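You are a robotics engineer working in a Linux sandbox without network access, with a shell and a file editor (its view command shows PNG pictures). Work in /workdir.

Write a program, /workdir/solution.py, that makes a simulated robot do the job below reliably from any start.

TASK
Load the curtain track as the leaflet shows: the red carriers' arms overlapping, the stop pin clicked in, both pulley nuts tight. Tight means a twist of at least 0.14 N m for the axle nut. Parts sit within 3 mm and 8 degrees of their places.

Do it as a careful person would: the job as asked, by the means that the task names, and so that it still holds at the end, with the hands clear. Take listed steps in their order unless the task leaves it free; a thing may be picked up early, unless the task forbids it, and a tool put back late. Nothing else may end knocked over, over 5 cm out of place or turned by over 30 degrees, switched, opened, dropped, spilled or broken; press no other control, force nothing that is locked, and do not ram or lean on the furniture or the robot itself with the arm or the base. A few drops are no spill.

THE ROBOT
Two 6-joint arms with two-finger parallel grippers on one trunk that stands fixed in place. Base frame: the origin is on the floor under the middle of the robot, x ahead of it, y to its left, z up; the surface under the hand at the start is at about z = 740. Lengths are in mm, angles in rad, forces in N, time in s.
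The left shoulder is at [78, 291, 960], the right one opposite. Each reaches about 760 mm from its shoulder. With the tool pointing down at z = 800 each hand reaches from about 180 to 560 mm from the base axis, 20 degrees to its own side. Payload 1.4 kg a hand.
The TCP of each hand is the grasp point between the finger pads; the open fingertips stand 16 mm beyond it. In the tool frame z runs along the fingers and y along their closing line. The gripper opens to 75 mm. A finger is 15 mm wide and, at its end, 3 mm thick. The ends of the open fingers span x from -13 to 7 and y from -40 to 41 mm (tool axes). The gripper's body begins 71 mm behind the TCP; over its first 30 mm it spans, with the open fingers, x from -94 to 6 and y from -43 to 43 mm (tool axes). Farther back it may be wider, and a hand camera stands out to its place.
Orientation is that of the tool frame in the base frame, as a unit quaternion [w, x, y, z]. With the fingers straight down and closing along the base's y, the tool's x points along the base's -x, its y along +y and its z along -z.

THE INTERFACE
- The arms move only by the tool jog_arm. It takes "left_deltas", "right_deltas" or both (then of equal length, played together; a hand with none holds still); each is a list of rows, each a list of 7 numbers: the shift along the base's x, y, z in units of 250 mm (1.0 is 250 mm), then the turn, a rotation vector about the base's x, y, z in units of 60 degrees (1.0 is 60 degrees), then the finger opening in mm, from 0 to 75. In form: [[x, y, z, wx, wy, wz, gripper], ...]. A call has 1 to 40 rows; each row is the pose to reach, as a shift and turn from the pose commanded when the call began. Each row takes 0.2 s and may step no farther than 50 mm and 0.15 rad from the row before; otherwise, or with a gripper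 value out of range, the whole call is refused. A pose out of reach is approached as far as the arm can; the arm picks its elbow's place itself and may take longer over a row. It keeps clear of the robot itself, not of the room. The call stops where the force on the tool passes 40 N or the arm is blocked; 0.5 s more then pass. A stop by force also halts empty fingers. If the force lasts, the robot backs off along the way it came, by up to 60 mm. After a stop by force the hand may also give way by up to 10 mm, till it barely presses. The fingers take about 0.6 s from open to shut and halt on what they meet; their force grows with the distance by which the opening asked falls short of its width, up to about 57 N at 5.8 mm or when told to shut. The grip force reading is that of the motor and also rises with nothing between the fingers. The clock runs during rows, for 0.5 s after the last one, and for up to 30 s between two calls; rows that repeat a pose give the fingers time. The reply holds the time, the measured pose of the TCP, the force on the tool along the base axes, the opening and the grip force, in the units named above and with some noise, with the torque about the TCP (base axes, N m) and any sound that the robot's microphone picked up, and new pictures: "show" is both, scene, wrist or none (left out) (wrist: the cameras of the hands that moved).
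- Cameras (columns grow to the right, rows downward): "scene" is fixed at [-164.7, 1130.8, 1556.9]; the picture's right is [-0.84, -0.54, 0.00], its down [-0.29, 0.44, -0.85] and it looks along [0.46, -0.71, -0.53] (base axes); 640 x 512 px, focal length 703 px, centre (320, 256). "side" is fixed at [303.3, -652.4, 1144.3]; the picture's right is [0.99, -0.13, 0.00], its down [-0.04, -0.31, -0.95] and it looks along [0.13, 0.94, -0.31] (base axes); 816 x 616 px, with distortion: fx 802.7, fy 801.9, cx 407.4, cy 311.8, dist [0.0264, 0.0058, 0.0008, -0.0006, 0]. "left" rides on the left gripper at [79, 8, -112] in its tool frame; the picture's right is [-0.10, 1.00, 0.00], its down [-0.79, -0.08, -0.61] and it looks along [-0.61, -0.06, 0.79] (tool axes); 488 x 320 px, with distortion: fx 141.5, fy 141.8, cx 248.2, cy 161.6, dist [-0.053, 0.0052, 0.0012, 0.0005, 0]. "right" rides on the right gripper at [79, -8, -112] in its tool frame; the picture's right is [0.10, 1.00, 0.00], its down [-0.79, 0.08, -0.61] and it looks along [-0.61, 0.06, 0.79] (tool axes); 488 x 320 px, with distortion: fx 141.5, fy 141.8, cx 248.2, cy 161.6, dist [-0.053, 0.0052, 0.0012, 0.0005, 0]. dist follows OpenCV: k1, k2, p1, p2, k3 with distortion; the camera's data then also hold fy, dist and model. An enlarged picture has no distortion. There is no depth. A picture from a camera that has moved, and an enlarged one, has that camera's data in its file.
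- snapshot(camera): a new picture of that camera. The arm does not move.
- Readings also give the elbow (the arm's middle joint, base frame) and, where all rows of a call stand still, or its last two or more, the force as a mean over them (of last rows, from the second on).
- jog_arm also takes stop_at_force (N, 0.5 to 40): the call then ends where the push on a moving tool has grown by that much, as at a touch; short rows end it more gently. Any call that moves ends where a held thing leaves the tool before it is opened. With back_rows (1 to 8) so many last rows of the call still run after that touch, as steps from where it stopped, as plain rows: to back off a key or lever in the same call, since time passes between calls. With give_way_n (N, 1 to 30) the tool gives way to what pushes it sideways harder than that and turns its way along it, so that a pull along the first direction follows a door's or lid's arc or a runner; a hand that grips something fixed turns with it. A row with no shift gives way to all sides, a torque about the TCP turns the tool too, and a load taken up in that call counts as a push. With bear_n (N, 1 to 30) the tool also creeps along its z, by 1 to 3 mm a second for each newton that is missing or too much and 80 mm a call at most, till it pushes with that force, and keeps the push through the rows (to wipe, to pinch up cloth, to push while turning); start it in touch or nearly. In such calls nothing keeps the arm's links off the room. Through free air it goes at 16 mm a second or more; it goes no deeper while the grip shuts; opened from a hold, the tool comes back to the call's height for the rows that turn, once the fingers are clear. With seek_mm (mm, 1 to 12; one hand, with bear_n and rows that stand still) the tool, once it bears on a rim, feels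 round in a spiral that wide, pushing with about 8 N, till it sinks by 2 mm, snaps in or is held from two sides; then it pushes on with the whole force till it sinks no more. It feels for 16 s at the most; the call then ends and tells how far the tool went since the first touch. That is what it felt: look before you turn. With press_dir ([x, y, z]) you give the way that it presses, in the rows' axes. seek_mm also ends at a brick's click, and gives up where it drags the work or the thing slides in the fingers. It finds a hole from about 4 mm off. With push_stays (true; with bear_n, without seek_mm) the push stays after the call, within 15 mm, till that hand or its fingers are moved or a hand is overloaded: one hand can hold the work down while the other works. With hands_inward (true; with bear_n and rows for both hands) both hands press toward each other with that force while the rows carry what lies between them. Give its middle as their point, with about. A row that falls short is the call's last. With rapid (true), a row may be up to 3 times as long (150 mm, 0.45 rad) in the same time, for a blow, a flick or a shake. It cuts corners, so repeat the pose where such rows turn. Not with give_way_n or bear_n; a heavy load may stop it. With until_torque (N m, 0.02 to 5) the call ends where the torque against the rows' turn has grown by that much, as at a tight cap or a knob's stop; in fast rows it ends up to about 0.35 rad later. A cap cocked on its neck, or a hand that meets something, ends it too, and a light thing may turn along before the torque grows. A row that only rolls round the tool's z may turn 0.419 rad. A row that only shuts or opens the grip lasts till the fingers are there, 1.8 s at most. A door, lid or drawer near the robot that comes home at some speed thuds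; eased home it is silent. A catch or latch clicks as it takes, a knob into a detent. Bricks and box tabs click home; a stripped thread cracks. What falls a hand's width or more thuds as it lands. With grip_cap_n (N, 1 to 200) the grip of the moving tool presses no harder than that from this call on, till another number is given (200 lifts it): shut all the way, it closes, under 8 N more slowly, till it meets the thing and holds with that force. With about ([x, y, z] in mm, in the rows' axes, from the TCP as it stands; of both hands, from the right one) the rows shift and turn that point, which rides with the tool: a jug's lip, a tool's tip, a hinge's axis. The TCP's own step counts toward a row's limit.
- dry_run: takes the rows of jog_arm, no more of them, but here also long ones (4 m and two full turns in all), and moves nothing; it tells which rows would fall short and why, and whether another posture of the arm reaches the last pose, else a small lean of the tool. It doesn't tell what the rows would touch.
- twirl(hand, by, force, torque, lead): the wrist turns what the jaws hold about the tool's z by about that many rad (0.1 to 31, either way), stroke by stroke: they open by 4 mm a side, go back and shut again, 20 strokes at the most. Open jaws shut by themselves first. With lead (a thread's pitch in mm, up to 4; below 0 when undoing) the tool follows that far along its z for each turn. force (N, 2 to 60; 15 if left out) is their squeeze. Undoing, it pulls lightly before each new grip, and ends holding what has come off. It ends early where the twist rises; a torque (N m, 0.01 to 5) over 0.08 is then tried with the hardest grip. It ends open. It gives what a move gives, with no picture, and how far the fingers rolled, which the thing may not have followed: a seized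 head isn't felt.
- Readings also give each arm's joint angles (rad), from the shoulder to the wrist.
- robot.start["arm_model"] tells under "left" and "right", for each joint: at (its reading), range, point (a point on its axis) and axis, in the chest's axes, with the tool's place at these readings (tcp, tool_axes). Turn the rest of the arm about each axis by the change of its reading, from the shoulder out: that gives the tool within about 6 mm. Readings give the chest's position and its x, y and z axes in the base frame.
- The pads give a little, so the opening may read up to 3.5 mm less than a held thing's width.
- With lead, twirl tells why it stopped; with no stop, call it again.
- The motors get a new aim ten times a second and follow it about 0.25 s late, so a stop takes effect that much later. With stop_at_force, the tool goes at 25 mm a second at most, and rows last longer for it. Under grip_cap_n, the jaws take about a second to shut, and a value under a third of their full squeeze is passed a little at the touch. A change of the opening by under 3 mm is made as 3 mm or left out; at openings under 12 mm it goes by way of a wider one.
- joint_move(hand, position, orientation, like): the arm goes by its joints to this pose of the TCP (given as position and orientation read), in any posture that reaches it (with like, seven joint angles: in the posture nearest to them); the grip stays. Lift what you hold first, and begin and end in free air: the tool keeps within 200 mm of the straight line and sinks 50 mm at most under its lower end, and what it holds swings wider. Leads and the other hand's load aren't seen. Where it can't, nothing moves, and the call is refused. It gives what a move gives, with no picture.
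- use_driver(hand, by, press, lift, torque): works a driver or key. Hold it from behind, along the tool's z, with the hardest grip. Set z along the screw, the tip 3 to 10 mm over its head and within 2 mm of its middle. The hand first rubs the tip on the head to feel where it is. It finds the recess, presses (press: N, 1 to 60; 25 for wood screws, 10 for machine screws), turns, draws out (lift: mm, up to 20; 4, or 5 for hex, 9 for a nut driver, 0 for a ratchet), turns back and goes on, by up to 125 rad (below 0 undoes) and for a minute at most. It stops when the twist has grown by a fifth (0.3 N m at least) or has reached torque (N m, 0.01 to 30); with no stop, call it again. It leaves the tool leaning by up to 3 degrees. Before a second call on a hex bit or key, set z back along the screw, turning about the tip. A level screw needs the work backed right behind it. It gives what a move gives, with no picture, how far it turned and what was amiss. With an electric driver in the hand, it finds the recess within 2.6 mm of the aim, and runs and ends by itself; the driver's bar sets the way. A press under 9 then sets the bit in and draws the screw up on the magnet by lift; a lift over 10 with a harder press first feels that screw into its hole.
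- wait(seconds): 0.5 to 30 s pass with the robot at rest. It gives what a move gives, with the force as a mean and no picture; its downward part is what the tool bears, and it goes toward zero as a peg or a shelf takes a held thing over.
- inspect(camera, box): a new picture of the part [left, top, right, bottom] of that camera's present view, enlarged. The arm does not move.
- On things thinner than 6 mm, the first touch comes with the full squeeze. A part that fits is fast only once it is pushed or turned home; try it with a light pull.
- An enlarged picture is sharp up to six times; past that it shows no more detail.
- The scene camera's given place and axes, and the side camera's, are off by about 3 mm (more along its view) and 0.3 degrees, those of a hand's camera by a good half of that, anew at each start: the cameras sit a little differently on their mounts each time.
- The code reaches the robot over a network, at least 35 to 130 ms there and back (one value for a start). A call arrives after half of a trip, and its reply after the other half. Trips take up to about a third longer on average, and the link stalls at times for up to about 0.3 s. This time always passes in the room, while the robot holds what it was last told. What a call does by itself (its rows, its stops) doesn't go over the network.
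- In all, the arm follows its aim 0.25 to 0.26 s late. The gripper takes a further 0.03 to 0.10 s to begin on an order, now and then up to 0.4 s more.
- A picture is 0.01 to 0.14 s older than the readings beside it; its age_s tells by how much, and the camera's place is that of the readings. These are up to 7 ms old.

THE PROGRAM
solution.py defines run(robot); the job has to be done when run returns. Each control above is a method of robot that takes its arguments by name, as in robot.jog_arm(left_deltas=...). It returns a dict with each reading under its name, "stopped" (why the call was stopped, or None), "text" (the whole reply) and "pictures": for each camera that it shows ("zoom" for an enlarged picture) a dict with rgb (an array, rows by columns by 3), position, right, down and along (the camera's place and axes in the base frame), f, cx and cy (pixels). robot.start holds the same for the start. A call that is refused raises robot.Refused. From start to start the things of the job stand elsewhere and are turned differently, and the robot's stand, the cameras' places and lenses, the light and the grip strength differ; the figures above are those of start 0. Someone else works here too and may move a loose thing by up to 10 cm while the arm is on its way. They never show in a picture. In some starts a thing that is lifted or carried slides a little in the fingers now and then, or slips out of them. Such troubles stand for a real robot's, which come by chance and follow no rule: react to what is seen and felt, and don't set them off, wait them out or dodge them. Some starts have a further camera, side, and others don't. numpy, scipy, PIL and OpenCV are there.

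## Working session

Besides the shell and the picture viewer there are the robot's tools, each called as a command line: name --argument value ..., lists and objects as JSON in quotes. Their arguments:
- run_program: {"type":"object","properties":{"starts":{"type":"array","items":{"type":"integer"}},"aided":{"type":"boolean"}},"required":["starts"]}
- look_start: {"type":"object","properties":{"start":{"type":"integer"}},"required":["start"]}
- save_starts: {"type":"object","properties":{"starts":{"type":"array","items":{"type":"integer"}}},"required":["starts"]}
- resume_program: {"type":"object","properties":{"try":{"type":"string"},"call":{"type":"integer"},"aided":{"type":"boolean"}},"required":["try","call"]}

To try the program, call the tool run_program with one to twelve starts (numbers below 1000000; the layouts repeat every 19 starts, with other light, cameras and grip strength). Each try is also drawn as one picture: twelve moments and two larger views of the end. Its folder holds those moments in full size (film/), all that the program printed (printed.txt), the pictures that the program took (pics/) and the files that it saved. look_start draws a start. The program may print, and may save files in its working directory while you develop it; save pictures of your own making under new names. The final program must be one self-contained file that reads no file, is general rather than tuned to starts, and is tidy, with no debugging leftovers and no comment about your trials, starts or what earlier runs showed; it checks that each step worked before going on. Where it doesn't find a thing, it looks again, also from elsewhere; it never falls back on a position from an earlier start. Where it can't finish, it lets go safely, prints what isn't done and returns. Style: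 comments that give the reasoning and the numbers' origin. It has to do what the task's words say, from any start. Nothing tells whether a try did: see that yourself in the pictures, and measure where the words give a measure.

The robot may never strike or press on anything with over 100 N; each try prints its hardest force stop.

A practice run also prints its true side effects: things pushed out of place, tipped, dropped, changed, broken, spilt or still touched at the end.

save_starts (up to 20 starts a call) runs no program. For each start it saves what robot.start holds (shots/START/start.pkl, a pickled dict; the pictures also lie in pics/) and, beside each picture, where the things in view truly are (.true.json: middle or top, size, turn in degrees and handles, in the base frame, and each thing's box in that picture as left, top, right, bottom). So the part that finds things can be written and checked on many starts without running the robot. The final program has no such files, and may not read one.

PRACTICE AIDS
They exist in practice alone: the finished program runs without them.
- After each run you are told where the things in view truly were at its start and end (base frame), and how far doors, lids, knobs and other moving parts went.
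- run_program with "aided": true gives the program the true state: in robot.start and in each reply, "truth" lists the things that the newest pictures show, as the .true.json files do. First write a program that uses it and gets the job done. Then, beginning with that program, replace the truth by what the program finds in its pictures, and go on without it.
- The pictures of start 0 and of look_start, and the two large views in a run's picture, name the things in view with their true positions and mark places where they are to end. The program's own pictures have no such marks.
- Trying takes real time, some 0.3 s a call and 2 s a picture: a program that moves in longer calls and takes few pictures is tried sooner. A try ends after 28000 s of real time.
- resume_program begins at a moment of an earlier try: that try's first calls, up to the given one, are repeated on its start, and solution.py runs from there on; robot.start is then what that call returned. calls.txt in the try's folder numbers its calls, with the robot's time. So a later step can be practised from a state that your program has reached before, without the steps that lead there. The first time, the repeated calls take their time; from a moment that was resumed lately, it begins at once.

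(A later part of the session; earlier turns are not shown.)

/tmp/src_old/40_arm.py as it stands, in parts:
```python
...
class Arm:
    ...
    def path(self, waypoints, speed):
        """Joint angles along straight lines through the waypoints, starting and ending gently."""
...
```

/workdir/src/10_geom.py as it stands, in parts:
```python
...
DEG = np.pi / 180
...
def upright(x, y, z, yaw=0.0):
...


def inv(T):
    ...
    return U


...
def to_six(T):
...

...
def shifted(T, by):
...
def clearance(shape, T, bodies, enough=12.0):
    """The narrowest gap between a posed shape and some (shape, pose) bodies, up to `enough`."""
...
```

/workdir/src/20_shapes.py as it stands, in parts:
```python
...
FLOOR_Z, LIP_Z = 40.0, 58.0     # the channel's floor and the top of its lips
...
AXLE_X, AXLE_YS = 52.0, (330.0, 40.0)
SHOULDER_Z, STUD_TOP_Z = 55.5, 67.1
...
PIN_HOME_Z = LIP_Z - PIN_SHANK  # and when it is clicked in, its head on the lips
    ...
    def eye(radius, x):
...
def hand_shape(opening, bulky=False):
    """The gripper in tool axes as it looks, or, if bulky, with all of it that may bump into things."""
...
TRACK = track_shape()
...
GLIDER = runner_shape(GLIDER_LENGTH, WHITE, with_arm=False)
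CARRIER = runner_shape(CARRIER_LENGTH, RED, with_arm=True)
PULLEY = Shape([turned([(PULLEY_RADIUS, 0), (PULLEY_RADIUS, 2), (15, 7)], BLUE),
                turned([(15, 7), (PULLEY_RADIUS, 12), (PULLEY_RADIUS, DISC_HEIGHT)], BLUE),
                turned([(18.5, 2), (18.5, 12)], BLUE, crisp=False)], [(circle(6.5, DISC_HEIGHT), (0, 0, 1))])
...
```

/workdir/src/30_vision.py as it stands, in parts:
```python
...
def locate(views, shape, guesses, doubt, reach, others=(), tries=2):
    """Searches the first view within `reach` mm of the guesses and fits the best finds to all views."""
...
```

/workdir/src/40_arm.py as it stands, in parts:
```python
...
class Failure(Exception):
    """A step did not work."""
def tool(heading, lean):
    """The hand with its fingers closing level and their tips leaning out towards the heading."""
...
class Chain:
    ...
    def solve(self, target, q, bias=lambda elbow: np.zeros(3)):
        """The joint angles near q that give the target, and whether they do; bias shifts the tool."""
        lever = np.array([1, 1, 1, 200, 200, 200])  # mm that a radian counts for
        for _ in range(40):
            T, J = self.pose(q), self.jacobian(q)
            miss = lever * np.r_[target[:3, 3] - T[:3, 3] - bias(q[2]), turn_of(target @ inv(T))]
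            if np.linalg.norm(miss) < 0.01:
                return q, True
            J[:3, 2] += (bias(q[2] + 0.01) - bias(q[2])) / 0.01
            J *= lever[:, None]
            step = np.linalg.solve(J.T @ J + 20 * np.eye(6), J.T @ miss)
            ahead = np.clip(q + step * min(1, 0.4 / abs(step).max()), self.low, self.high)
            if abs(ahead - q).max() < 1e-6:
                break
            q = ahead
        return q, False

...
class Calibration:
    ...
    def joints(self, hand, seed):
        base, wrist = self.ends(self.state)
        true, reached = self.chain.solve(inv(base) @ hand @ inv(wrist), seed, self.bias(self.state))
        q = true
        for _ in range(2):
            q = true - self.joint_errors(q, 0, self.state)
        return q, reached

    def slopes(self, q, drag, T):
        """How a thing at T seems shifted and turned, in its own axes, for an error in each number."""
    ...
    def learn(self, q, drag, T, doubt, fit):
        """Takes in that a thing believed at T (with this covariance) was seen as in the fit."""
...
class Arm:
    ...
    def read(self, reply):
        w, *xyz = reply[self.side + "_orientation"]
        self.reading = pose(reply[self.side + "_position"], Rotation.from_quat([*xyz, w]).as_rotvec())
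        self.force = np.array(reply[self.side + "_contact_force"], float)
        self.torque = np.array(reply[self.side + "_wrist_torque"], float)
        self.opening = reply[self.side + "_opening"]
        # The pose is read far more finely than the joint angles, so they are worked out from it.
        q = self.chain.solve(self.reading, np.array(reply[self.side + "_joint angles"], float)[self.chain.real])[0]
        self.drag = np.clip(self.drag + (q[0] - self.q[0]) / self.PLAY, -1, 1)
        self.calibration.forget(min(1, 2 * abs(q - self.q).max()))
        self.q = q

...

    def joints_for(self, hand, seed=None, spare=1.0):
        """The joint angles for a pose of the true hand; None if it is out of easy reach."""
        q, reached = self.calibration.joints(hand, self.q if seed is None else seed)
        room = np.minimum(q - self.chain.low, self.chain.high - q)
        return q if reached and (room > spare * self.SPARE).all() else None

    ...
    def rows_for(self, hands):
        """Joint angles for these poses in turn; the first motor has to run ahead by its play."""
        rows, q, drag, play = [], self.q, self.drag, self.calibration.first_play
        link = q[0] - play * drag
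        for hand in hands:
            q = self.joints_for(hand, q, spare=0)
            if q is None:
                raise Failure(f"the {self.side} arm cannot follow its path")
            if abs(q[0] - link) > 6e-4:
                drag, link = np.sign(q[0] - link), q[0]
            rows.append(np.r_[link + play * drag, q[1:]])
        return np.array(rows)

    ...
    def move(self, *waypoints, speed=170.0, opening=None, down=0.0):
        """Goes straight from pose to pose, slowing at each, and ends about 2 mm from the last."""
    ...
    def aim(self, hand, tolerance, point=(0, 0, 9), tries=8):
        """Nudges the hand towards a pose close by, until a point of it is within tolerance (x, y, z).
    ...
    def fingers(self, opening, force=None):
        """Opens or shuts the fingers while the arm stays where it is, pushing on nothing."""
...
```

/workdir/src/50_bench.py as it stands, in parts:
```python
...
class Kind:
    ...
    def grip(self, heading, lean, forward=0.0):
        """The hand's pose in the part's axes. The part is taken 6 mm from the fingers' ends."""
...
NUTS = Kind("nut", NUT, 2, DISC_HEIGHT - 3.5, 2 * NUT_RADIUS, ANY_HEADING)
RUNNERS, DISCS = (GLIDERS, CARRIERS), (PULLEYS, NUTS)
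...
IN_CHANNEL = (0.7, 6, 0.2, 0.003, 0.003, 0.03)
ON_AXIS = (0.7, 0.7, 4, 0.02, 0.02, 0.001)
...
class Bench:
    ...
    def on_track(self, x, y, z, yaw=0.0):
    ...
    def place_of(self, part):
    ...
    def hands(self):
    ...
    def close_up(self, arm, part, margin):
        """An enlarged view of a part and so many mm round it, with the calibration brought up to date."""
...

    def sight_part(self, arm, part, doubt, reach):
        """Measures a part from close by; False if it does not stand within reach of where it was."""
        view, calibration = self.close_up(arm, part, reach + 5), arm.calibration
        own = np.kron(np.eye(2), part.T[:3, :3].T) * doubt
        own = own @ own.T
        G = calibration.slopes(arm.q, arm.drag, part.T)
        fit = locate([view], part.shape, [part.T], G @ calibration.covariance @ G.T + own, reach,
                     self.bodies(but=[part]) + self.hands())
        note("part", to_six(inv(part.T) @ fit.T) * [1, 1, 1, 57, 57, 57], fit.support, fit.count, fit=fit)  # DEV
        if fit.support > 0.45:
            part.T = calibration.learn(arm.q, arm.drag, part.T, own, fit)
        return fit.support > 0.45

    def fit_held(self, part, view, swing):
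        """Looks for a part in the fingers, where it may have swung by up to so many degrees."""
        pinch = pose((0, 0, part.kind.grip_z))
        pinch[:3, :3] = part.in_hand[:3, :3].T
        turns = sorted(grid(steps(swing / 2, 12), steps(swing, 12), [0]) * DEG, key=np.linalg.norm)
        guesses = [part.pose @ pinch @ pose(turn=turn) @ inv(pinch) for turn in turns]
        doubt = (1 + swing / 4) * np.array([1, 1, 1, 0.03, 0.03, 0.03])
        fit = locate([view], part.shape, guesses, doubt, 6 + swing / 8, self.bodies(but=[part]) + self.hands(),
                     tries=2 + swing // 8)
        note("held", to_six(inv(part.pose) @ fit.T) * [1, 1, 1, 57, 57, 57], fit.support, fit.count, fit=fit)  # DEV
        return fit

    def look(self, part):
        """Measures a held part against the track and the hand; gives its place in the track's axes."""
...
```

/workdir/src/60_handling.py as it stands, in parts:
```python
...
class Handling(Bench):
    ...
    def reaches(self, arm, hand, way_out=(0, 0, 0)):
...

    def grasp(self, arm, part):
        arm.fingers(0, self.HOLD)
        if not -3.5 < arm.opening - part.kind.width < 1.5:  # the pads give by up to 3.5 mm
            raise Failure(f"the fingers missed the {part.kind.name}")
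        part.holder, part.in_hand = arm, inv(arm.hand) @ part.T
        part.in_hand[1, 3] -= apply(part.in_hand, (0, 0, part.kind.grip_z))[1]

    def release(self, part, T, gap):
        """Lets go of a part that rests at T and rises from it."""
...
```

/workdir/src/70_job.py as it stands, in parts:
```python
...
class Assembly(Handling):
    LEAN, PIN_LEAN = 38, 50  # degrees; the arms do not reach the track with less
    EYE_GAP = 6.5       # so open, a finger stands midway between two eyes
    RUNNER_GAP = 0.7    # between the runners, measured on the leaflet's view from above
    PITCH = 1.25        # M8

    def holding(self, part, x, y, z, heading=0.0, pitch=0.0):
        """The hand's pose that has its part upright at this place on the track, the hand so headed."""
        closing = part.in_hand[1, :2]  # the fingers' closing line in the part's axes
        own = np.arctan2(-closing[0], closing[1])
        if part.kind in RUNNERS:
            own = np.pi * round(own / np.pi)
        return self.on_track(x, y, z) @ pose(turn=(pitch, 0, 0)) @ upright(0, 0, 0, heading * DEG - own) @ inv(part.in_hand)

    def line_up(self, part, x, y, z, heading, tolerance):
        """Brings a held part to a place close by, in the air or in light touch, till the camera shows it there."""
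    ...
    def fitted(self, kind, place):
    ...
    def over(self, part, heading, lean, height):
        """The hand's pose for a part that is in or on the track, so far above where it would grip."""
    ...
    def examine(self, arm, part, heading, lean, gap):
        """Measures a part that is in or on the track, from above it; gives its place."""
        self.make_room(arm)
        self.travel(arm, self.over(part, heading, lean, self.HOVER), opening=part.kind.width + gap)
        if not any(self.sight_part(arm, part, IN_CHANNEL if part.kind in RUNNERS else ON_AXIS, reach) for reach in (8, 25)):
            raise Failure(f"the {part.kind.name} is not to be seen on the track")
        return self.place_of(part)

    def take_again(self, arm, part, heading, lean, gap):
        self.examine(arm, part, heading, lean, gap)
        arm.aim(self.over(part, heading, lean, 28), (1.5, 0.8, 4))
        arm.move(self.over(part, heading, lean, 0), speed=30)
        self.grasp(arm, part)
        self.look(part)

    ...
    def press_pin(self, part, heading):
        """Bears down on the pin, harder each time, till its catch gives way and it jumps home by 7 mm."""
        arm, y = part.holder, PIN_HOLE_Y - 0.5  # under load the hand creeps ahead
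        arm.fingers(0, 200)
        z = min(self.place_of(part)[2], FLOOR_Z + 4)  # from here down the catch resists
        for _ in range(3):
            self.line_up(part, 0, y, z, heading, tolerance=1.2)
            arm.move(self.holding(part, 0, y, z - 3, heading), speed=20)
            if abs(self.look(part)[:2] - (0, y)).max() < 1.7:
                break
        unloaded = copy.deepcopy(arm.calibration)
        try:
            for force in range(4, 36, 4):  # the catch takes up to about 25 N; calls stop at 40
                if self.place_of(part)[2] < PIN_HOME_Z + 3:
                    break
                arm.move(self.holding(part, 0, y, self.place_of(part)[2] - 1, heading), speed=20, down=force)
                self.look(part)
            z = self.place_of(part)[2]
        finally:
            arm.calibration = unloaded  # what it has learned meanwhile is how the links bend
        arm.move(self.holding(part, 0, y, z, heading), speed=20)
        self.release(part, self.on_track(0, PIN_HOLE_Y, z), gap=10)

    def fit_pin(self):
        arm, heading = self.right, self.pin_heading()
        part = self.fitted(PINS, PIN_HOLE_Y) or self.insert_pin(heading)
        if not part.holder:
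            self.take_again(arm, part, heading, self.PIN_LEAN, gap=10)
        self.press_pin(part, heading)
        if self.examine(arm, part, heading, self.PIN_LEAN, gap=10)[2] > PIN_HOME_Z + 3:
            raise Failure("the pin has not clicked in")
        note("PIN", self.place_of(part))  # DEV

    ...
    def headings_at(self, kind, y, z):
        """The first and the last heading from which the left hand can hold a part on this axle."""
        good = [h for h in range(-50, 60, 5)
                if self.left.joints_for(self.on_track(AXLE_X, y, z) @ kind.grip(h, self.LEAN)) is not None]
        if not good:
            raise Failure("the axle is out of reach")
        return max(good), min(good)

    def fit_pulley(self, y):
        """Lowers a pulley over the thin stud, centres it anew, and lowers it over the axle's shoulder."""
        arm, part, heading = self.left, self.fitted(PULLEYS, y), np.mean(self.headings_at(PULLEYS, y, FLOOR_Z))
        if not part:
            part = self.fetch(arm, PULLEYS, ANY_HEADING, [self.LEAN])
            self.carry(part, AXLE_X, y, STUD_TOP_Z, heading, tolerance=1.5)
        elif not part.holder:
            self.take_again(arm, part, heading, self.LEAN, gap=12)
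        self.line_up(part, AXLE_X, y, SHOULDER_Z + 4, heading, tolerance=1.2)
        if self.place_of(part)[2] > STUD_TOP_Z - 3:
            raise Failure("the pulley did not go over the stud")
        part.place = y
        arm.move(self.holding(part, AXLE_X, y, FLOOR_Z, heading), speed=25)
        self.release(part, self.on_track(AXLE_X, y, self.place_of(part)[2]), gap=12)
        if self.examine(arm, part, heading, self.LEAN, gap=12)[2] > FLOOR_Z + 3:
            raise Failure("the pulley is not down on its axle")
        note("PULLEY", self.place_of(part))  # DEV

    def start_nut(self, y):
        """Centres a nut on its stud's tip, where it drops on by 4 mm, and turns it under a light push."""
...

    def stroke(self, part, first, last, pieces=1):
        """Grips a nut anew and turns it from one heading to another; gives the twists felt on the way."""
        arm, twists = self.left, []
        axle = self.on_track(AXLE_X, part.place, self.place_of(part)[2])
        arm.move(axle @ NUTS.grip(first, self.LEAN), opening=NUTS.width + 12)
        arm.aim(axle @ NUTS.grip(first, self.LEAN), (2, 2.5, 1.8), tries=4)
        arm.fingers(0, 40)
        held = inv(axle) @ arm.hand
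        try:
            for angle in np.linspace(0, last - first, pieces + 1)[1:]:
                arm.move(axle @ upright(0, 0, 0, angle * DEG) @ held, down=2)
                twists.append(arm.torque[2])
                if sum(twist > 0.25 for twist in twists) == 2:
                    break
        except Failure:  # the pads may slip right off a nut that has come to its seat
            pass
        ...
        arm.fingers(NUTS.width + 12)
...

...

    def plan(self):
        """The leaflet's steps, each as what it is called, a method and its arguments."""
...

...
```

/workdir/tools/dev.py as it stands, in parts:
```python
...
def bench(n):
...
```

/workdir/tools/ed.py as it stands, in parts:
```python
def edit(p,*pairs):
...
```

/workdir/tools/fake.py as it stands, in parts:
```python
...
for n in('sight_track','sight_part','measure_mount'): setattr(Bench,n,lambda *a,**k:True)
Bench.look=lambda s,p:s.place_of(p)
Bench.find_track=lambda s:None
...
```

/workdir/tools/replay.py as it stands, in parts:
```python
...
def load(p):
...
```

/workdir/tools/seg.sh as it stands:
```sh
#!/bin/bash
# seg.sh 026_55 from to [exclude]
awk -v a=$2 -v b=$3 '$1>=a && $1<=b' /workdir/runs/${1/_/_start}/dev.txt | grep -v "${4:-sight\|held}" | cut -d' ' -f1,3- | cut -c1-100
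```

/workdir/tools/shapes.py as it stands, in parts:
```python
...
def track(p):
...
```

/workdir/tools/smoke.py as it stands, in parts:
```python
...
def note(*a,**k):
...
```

View /workdir/pics/m.png

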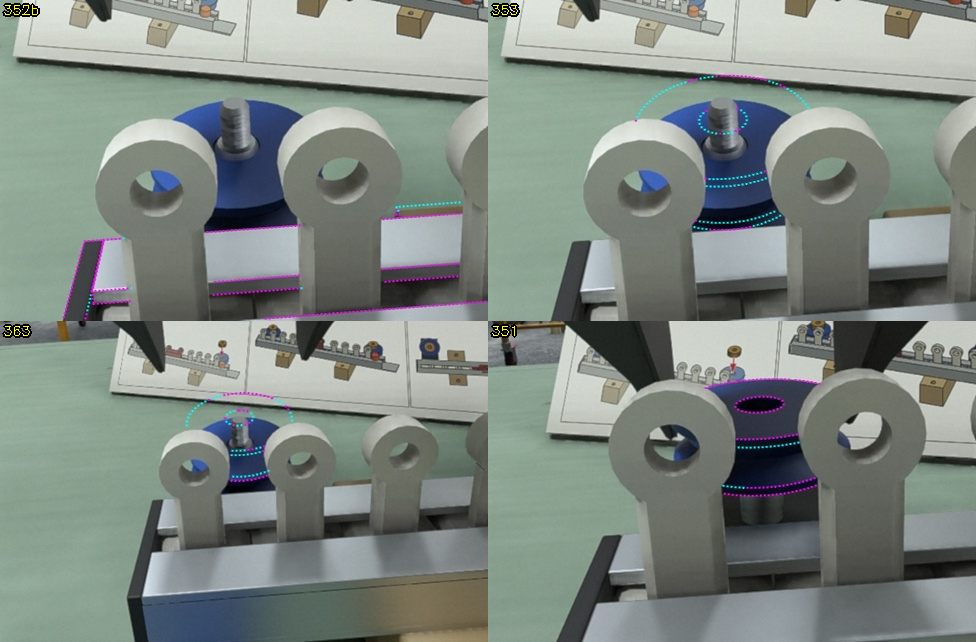

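```bash
cd /workdir && tools/seg.sh 028_60 728 738 | cut -c1-80; echo; tools/seg.sh 028_67 1012 1026 sight| cut -c1-80; echo;  tools/seg.sh 028_58 776 788| cut -c1-80; cat runs/02[68]*/dev.txt | awk '$3=="part"{print $(NF-2)}' | sort -n | awk '$1>0.3' | head -40 | tr '\n' ' '; echo; cat runs/028*/dev.txt | awk '$3=="held"{print $(NF-2)}' | sort -n | head -20 | tr '\n' ' '; grep -h -B1 -A3 "snap" runs/028_start6[2356]/dev.txt | grep -v "sight\|held" | cut -c1-80; python - <<'E'
import pickle
L=pickle.load(open('runs/028_start62/log.pkl','rb'))
for n,k,r in L:
    if n=='jog_arm' and 'snap' in r['text']: print({a:b for a,b in r.items() if 'snap' in str(b) and a!='text'})
E
```

```text
728   aim 1 [0.2 -0.2 -1.1] [0.7 -0.6 -0.6] 
729   fingers 0 44.90 
730   move 3 [-0.6 -1.4 -0.1] [-3.0 -2.6 -0.3] 
730   aim 0 [-0.6 -1.5 -0.1] [-3.0 -2.6 -0.3] 
731   move 6 [-1.5 -1.6 -4.5] [0.5 -0.5 -0.5] 
733 AT [-0.8 394.4 64.0] [0.5 0.4] -5.98 
734   move 4 [-0.6 0.1 2.0] [-0.7 0.0 -0.8] 
738   fingers 0 0.00 

1012 held [0.2 0.2 0.1 0.2 -0.4 0.0] 0.87 104 #418
1012 AT [51.9 40.0 62.6] [-0.1 -0.3] -51.44 
1013   fingers 38.00 37.50 
1014   move 3 [-0.2 1.1 -4.3] [2.2 -0.3 -0.8] 
1015   move 5 [-0.9 2.1 -4.7] [1.8 -0.4 -0.8] 
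1017 part [0.1 -0.1 -0.0 0.1 0.1 0.0] 0.87 133 #420
1019 part [0.1 0.1 0.0 0.0 -0.1 -0.0] 0.87 147 #422
1019 NUT [52.1 40.0 62.6] 62.57 
1020   move 6 [-4.4 -5.7 0.5] [-3.5 1.4 0.9] 
1021   aim 1 [-0.4 -1.9 0.2] [-0.3 -0.7 -0.2] 
1022   fingers 0 24.20 
1023   move 11 [11.9 1.2 -5.1] [6.0 -1.3 0.3] 
1023 STROKE [4.0] 24.20 
1024   fingers 38.00 38.40 
1024 FAILURE the left arm cannot follow its path 

778   aim 5 [-0.8 -0.8 -0.5] [1.4 0.7 0.2] 
780 AT [50.6 329.4 71.1] [0.3 -0.3] -26.39 
781   move 4 [-2.2 -0.4 -2.0] [-2.1 -0.5 -0.1] 
782   aim 1 [0.2 -0.3 -0.7] [0.9 -0.5 -0.1] 
784 AT [52.6 329.2 58.4] [-0.1 -0.1] -26.50 
785   move 5 [2.7 -0.9 13.4] [-4.8 0.1 5.0] 
786   fingers 60.00 60.20 
787   move 5 [-0.2 0.3 -0.8] [1.8 0.6 -0.4] 
788   move 2 [0.9 0.6 -0.8] [1.1 0.4 0.4] 
0.31 0.33 0.35 0.37 0.41 0.43 0.55 0.56 0.60 0.61 0.61 0.62 0.63 0.63 0.63 0.64 0.64 0.64 0.64 0.64 0.65 0.65 0.65 0.65 0.66 0.66 0.66 0.66 0.66 0.66 0.67 0.67 0.67 0.67 0.67 0.68 0.68 0.68 0.68 0.69 
0.46 0.59 0.59 0.60 0.61 0.63 0.63 0.63 0.63 0.63 0.64 0.64 0.64 0.64 0.64 0.64 0.64 0.64 0.65 0.65 647 692s AT [0.1 20.9 40.1] [0.0 -0.3] 54.95 
648 694s TEXT heard: snap 
648 694s   move 2 [-2.0 -0.0 -9.8] [-0.8 -0.7 17.1] 
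--
697 670s AT [1.4 22.4 39.3] [1.9 6.6] 55.04 
698 674s TEXT heard: snap 
698 674s   move 10 [-2.3 0.7 -12.6] [0.9 0.5 24.0] 
--
678 645s AT [0.3 21.4 39.9] [0.0 -0.4] 54.74 
679 646s TEXT heard: snap 
679 646s   move 2 [-1.2 1.2 -7.4] [-0.8 0.6 18.5] 
--
633 611s AT [0.2 21.0 40.4] [0.1 -0.4] 54.91 
634 613s TEXT heard: snap 
634 613s   move 2 [-1.6 -0.5 -9.0] [1.4 -0.1 18.2] 
{'heard': 'snap'}
```

```bash
cd /workdir && cat > /tmp/a.py <<'E'
import sys;sys.path.insert(0,'/workdir/tools')
from dev import *
for n in (0,17):
  b=bench(n);a=b.left
  if n==0: print(a.chain.low,a.chain.high)
  bodies=[(TRACK,b.track)]+[(GLIDER,b.on_track(0,y,40)) for y in (40,70.7,101.4,132,252,283,313.6,344.3)]+[(CARRIER,b.on_track(0,214.5,40)),(CARRIER,b.on_track(0,169.8,40,np.pi))]+[(PULLEY,b.on_track(52,y,40)) for y in AXLE_YS]
  for lean in (38,42,45,48):
    for y in AXLE_YS:
        o=[]
        for h in range(-60,61,15):
            T=b.on_track(52,y,55.5)@NUTS.grip(h,lean);q=a.joints_for(T)
            o.append('  -  ' if q is None else '%.2f/%.0f'%(q[2],clearance(hand_shape(38,True),T,bodies[:-2],20)))
        print(n,lean,y,*o,'%.1f'%clearance(hand_shape(38,True),T,bodies[-2:],20))
b=bench(0)
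for lean in (38,45):
  print(lean,[[sum(b.reaches(b.left,upright(x,y,740)@NUTS.grip(h,lean)) for h in range(-90,91,15)) for x in (370,400,430)] for y in (340,440,540)])
E
OMP_NUM_THREADS=1 python /tmp/a.py
```

```text
[-2.58 -1.54  0.24 -1.54  0.03 -2.06] [3.02 2.06 3.05 1.54 3.11 2.06]
0 38 330.0   -   0.86/6 1.12/4 1.26/9 1.32/12 1.32/9 1.26/4 1.12/5 0.86/4 4.1
0 38 40.0 0.68/5 0.93/3 1.03/8 1.04/11 0.96/13 0.76/7   -     -     -   4.1
0 42 330.0   -   0.97/6 1.23/2 1.37/7 1.44/9 1.44/7 1.37/2 1.23/5 0.97/3 4.1
0 42 40.0 0.87/-2 1.08/2 1.18/6 1.19/9 1.11/10 0.94/5 0.51/6   -     -   4.1
0 45 330.0   -   1.04/5 1.30/1 1.45/5 1.52/7 1.52/5 1.45/1 1.30/5 1.04/1 4.2
0 45 40.0 0.98/-3 1.18/-0 1.27/4 1.28/7 1.21/8 1.04/3 0.67/4   -     -   4.2
0 48 330.0 0.53/-1 1.11/2 1.37/-1 1.52/2 1.59/5 1.59/3 1.52/-1 1.37/3 1.11/-0 4.1
0 48 40.0 1.07/-3 1.27/-2 1.36/2 1.37/5 1.30/7 1.13/2 0.79/2   -     -   4.1
17 38 330.0   -   0.56/6 0.96/4 1.15/9 1.24/12 1.26/9 1.22/4 1.10/5 0.86/4 4.1
17 38 40.0 0.82/5 1.05/3 1.16/8 1.19/11 1.14/13 1.02/7 0.77/8   -     -   4.1
17 42 330.0   -   0.72/6 1.08/2 1.27/7 1.36/9 1.39/7 1.34/2 1.22/5 0.99/3 4.1
17 42 40.0 0.96/-2 1.18/2 1.29/6 1.32/9 1.28/10 1.15/5 0.91/6   -     -   4.1
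17 45 330.0   -   0.81/5 1.16/1 1.35/5 1.45/7 1.47/5 1.42/1 1.30/5 1.07/1 4.2
17 45 40.0 1.05/-3 1.26/-0 1.37/4 1.40/7 1.36/8 1.24/3 1.00/4   -     -   4.2
17 48 330.0   -   0.88/2 1.23/-1 1.42/2 1.52/5 1.54/3 1.50/-1 1.37/3 1.14/-0 4.1
17 48 40.0 1.13/-3 1.34/-2 1.45/2 1.48/5 1.44/7 1.32/2 1.08/2 0.57/-2   -   4.1
38 [[12, 12, 13], [11, 11, 12], [11, 11, 11]]
45 [[12, 12, 12], [11, 11, 11], [10, 10, 11]]
```

```bash
cd /workdir && cat > /tmp/e.py <<'E'
import sys;sys.path.insert(0,'/workdir/tools')
from ed import edit
edit('src/40_arm.py',
('The joint angles near q that give the target, and whether they do; bias shifts the tool.','The joint angles near q for the target, and by how far they miss it; bias shifts the tool.'),
('''            if np.linalg.norm(miss) < 0.01:
                return q, True
''','''            if np.linalg.norm(miss) < 0.01:
                break
'''),
('        return q, False','        return q, np.linalg.norm(miss)'),
('true, reached = self.chain','true, miss = self.chain'),
('        return q, reached','        return q, miss'),
('        q, reached = self.calibration.joints(hand, self.q if seed is None else seed)','        q, miss = self.calibration.joints(hand, self.q)'),
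('def joints_for(self, hand, seed=None, spare=1.0)','def joints_for(self, hand, spare=1.0)'),
('return q if reached and','return q if miss < 0.1 and'),
('''            q = self.joints_for(hand, q, spare=0)
            if q is None:''','''            q, miss = self.calibration.joints(hand, q)
            if miss > 8:'''),
('''        self.opening = reply[self.side + "_opening"]
''','''        self.opening, self.heard = reply[self.side + "_opening"], reply.get("heard") or ""
'''))
edit('src/50_bench.py',
('    def sight_part(','    def fit_held','''    def sight_part(self, arm, part, doubt, reach):
        """Measures a part from close by; False if it does not stand within reach of where it was."""
        view, calibration = self.close_up(arm, part, reach + 5), arm.calibration
        own = np.kron(np.eye(2), part.T[:3, :3].T) * doubt
        own = own @ own.T
        G = calibration.slopes(arm.q, arm.drag, part.T)
        fit = locate([view], part.shape, [part.T], G @ calibration.covariance @ G.T + own, reach,
                     self.bodies(but=[part]) + self.hands())
        note("part", to_six(inv(part.T) @ fit.T) * [1, 1, 1, 57, 57, 57], fit.support, fit.count, fit=fit)  # DEV
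        if fit.support > 0.5:
            part.T = calibration.learn(arm.q, arm.drag, part.T, own, fit)
        return fit.support > 0.5

'''))
edit('src/60_handling.py',
('    def grasp(','        part.holder, part.in_hand =','''    def pinch(self, arm, part, force):
        arm.fingers(0, force)
        if not -4 < arm.opening - part.kind.width < 1.5:  # the pads give by up to 3.5 mm
            raise Failure(f"the fingers missed the {part.kind.name}")

    def grasp(self, arm, part):
        self.pinch(arm, part, self.HOLD)
'''))
edit('src/70_job.py',
('        if not any(self.sight_part(arm, part, IN_CH','    def take_again','''        believed, (doubt, axis) = part.T, (IN_CHANNEL, 1) if part.kind in RUNNERS else (ON_AXIS, 2)
        for slid in (0, -7, 7, -14, 14):
            part.T = shifted(believed, slid * self.track[:3, axis])
            if self.sight_part(arm, part, doubt, 6):
                return self.place_of(part)
        part.T = believed
        if part.kind not in RUNNERS:  # it must have fallen off, and so will be searched for
            self.parts.remove(part)
        raise Failure(f"the {part.kind.name} is not to be seen on the track")

'''),
('''                if self.place_of(part)[2] < PIN_HOME_Z + 3:
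                    break
                arm.move(self.holding(part, 0, y, self.place_of(part)[2] - 1, heading), speed=20, down=force)
                self.look(part)
''','''                arm.move(self.holding(part, 0, y, self.place_of(part)[2] - 1, heading), speed=20, down=force)
                if self.look(part)[2] < PIN_HOME_Z + 1.5 and ("snap" in arm.heard or force > 25):
                    break
'''),
('gap=10)[2] > PIN_HOME_Z + 3:','gap=10)[2] > PIN_HOME_Z + 0.8:'),
('''        self.line_up(part, AXLE_X, y, SHOULDER_Z + 4, heading, tolerance=1.2)
''','''        self.line_up(part, AXLE_X, y, SHOULDER_Z - 1, heading, tolerance=1.0)
'''),
('''        self.release(part, self.on_track(AXLE_X, y, self.place_of(part)[2]), gap=12)
        if self.examine(arm, part, heading, self.LEAN, gap=12)[2] > FLOOR_Z + 3:''','''        self.release(part, self.on_track(AXLE_X, y, FLOOR_Z), gap=12)
        if self.examine(arm, part, heading, self.LEAN, gap=12)[2] > FLOOR_Z + 2:'''),
('kind.grip(h, self.LEAN)) is not None]','kind.grip(h, self.LEAN), spare=1.5) is not None]'),
('    def stroke(','    def plan(','''    def stroke(self, part, first, last):
        """Grips a nut anew and turns it from one heading to another; True if that has made it tight."""
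        arm = self.left

        def grip():  # deeper than on the table, as long as the pulley leaves room for the fingertips
            return self.over(part, first, self.LEAN, np.clip(SHOULDER_Z - self.place_of(part)[2], -2, 0))

        arm.move(grip())
        if not self.sight_part(arm, part, ON_AXIS, 6):
            raise Failure("the nut is not between the fingers")
        arm.aim(grip(), (1.8, 2, 1.5), tries=5)
        self.pinch(arm, part, 40)
        # Near its seat the nut is turned in steps of 6 degrees, and the twist is read after each.
        seating = self.place_of(part)[2] < SHOULDER_Z + self.PITCH / 2
        axle, start, twists = self.on_track(AXLE_X, part.place, 0), arm.hand, []
        for angle in np.linspace(0, last - first, 2 + seating * (first - last) // 6)[1:]:
            arm.move(axle @ upright(0, 0, 0, angle * DEG) @ inv(axle) @ start, down=2)
            twists.append(arm.torque[2])
            tight = sum(twist > self.TWIST for twist in twists) == 2
            if tight:
                break
        note("STROKE", np.array(twists) * 100, self.place_of(part)[2])  # DEV
        arm.fingers(NUTS.width + 12)
        return tight

    def fit_nut(self, y):
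        """Runs a nut down stroke by stroke; the hand has to lean here, so its wrist alone cannot turn it."""
        part = self.fitted(NUTS, y) or self.start_nut(y)
        first, last = self.headings_at(NUTS, y, SHOULDER_Z)
        for heading in (last, first):  # this also calibrates the arm at both ends of the stroke
            self.examine(self.left, part, heading, self.LEAN, gap=12)
        turns = 1.5 * (STUD_TOP_Z - SHOULDER_Z) / self.PITCH
        if not any(self.stroke(part, first, last) for _ in range(int(turns * 360 / (first - last)))):
            raise Failure("the nut does not come tight")

'''),
('    PITCH = 1.25        # M8\n','''    PITCH = 1.25        # M8
    TWIST = 0.25        # N m: the 0.14 asked for, plus the up to 0.11 that a loose nut reads from joint friction
'''))
E
python /tmp/e.py; grep -n "seed=\|reached" src/*.py; python build.py; export OMP_NUM_THREADS=1; python tools/smoke.py 026_start40 27 | tail -3
sed -i "s/^Bench.look=lambda s,p:s.place_of(p)/&\ndef _sp(s,arm,p,d,r):\n    if p.kind is NUTS and p.place: p.T=above(p.T,-1)\n    if p.kind is PINS and p.place: p.T=s.on_track(0,PIN_HOLE_Y,PIN_HOME_Z)\n    return True\nBench.sight_part=_sp/" tools/fake.py; CHECK=1 python tools/fake.py 17 3 | uniq | cut -c1-200
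```

```text
27 59s part [-0.5 -0.3 0.2 -0.0 0.1 1.4] 0.84 168 #10
28 61s STEP clearing the left hand 
28 61s END real 18 cpu 18 
17 left: [] sim 544 calls 330 cpu 16 {'stop pin': 1.5}
3 left: [] sim 544 calls 331 cpu 19 {}
```

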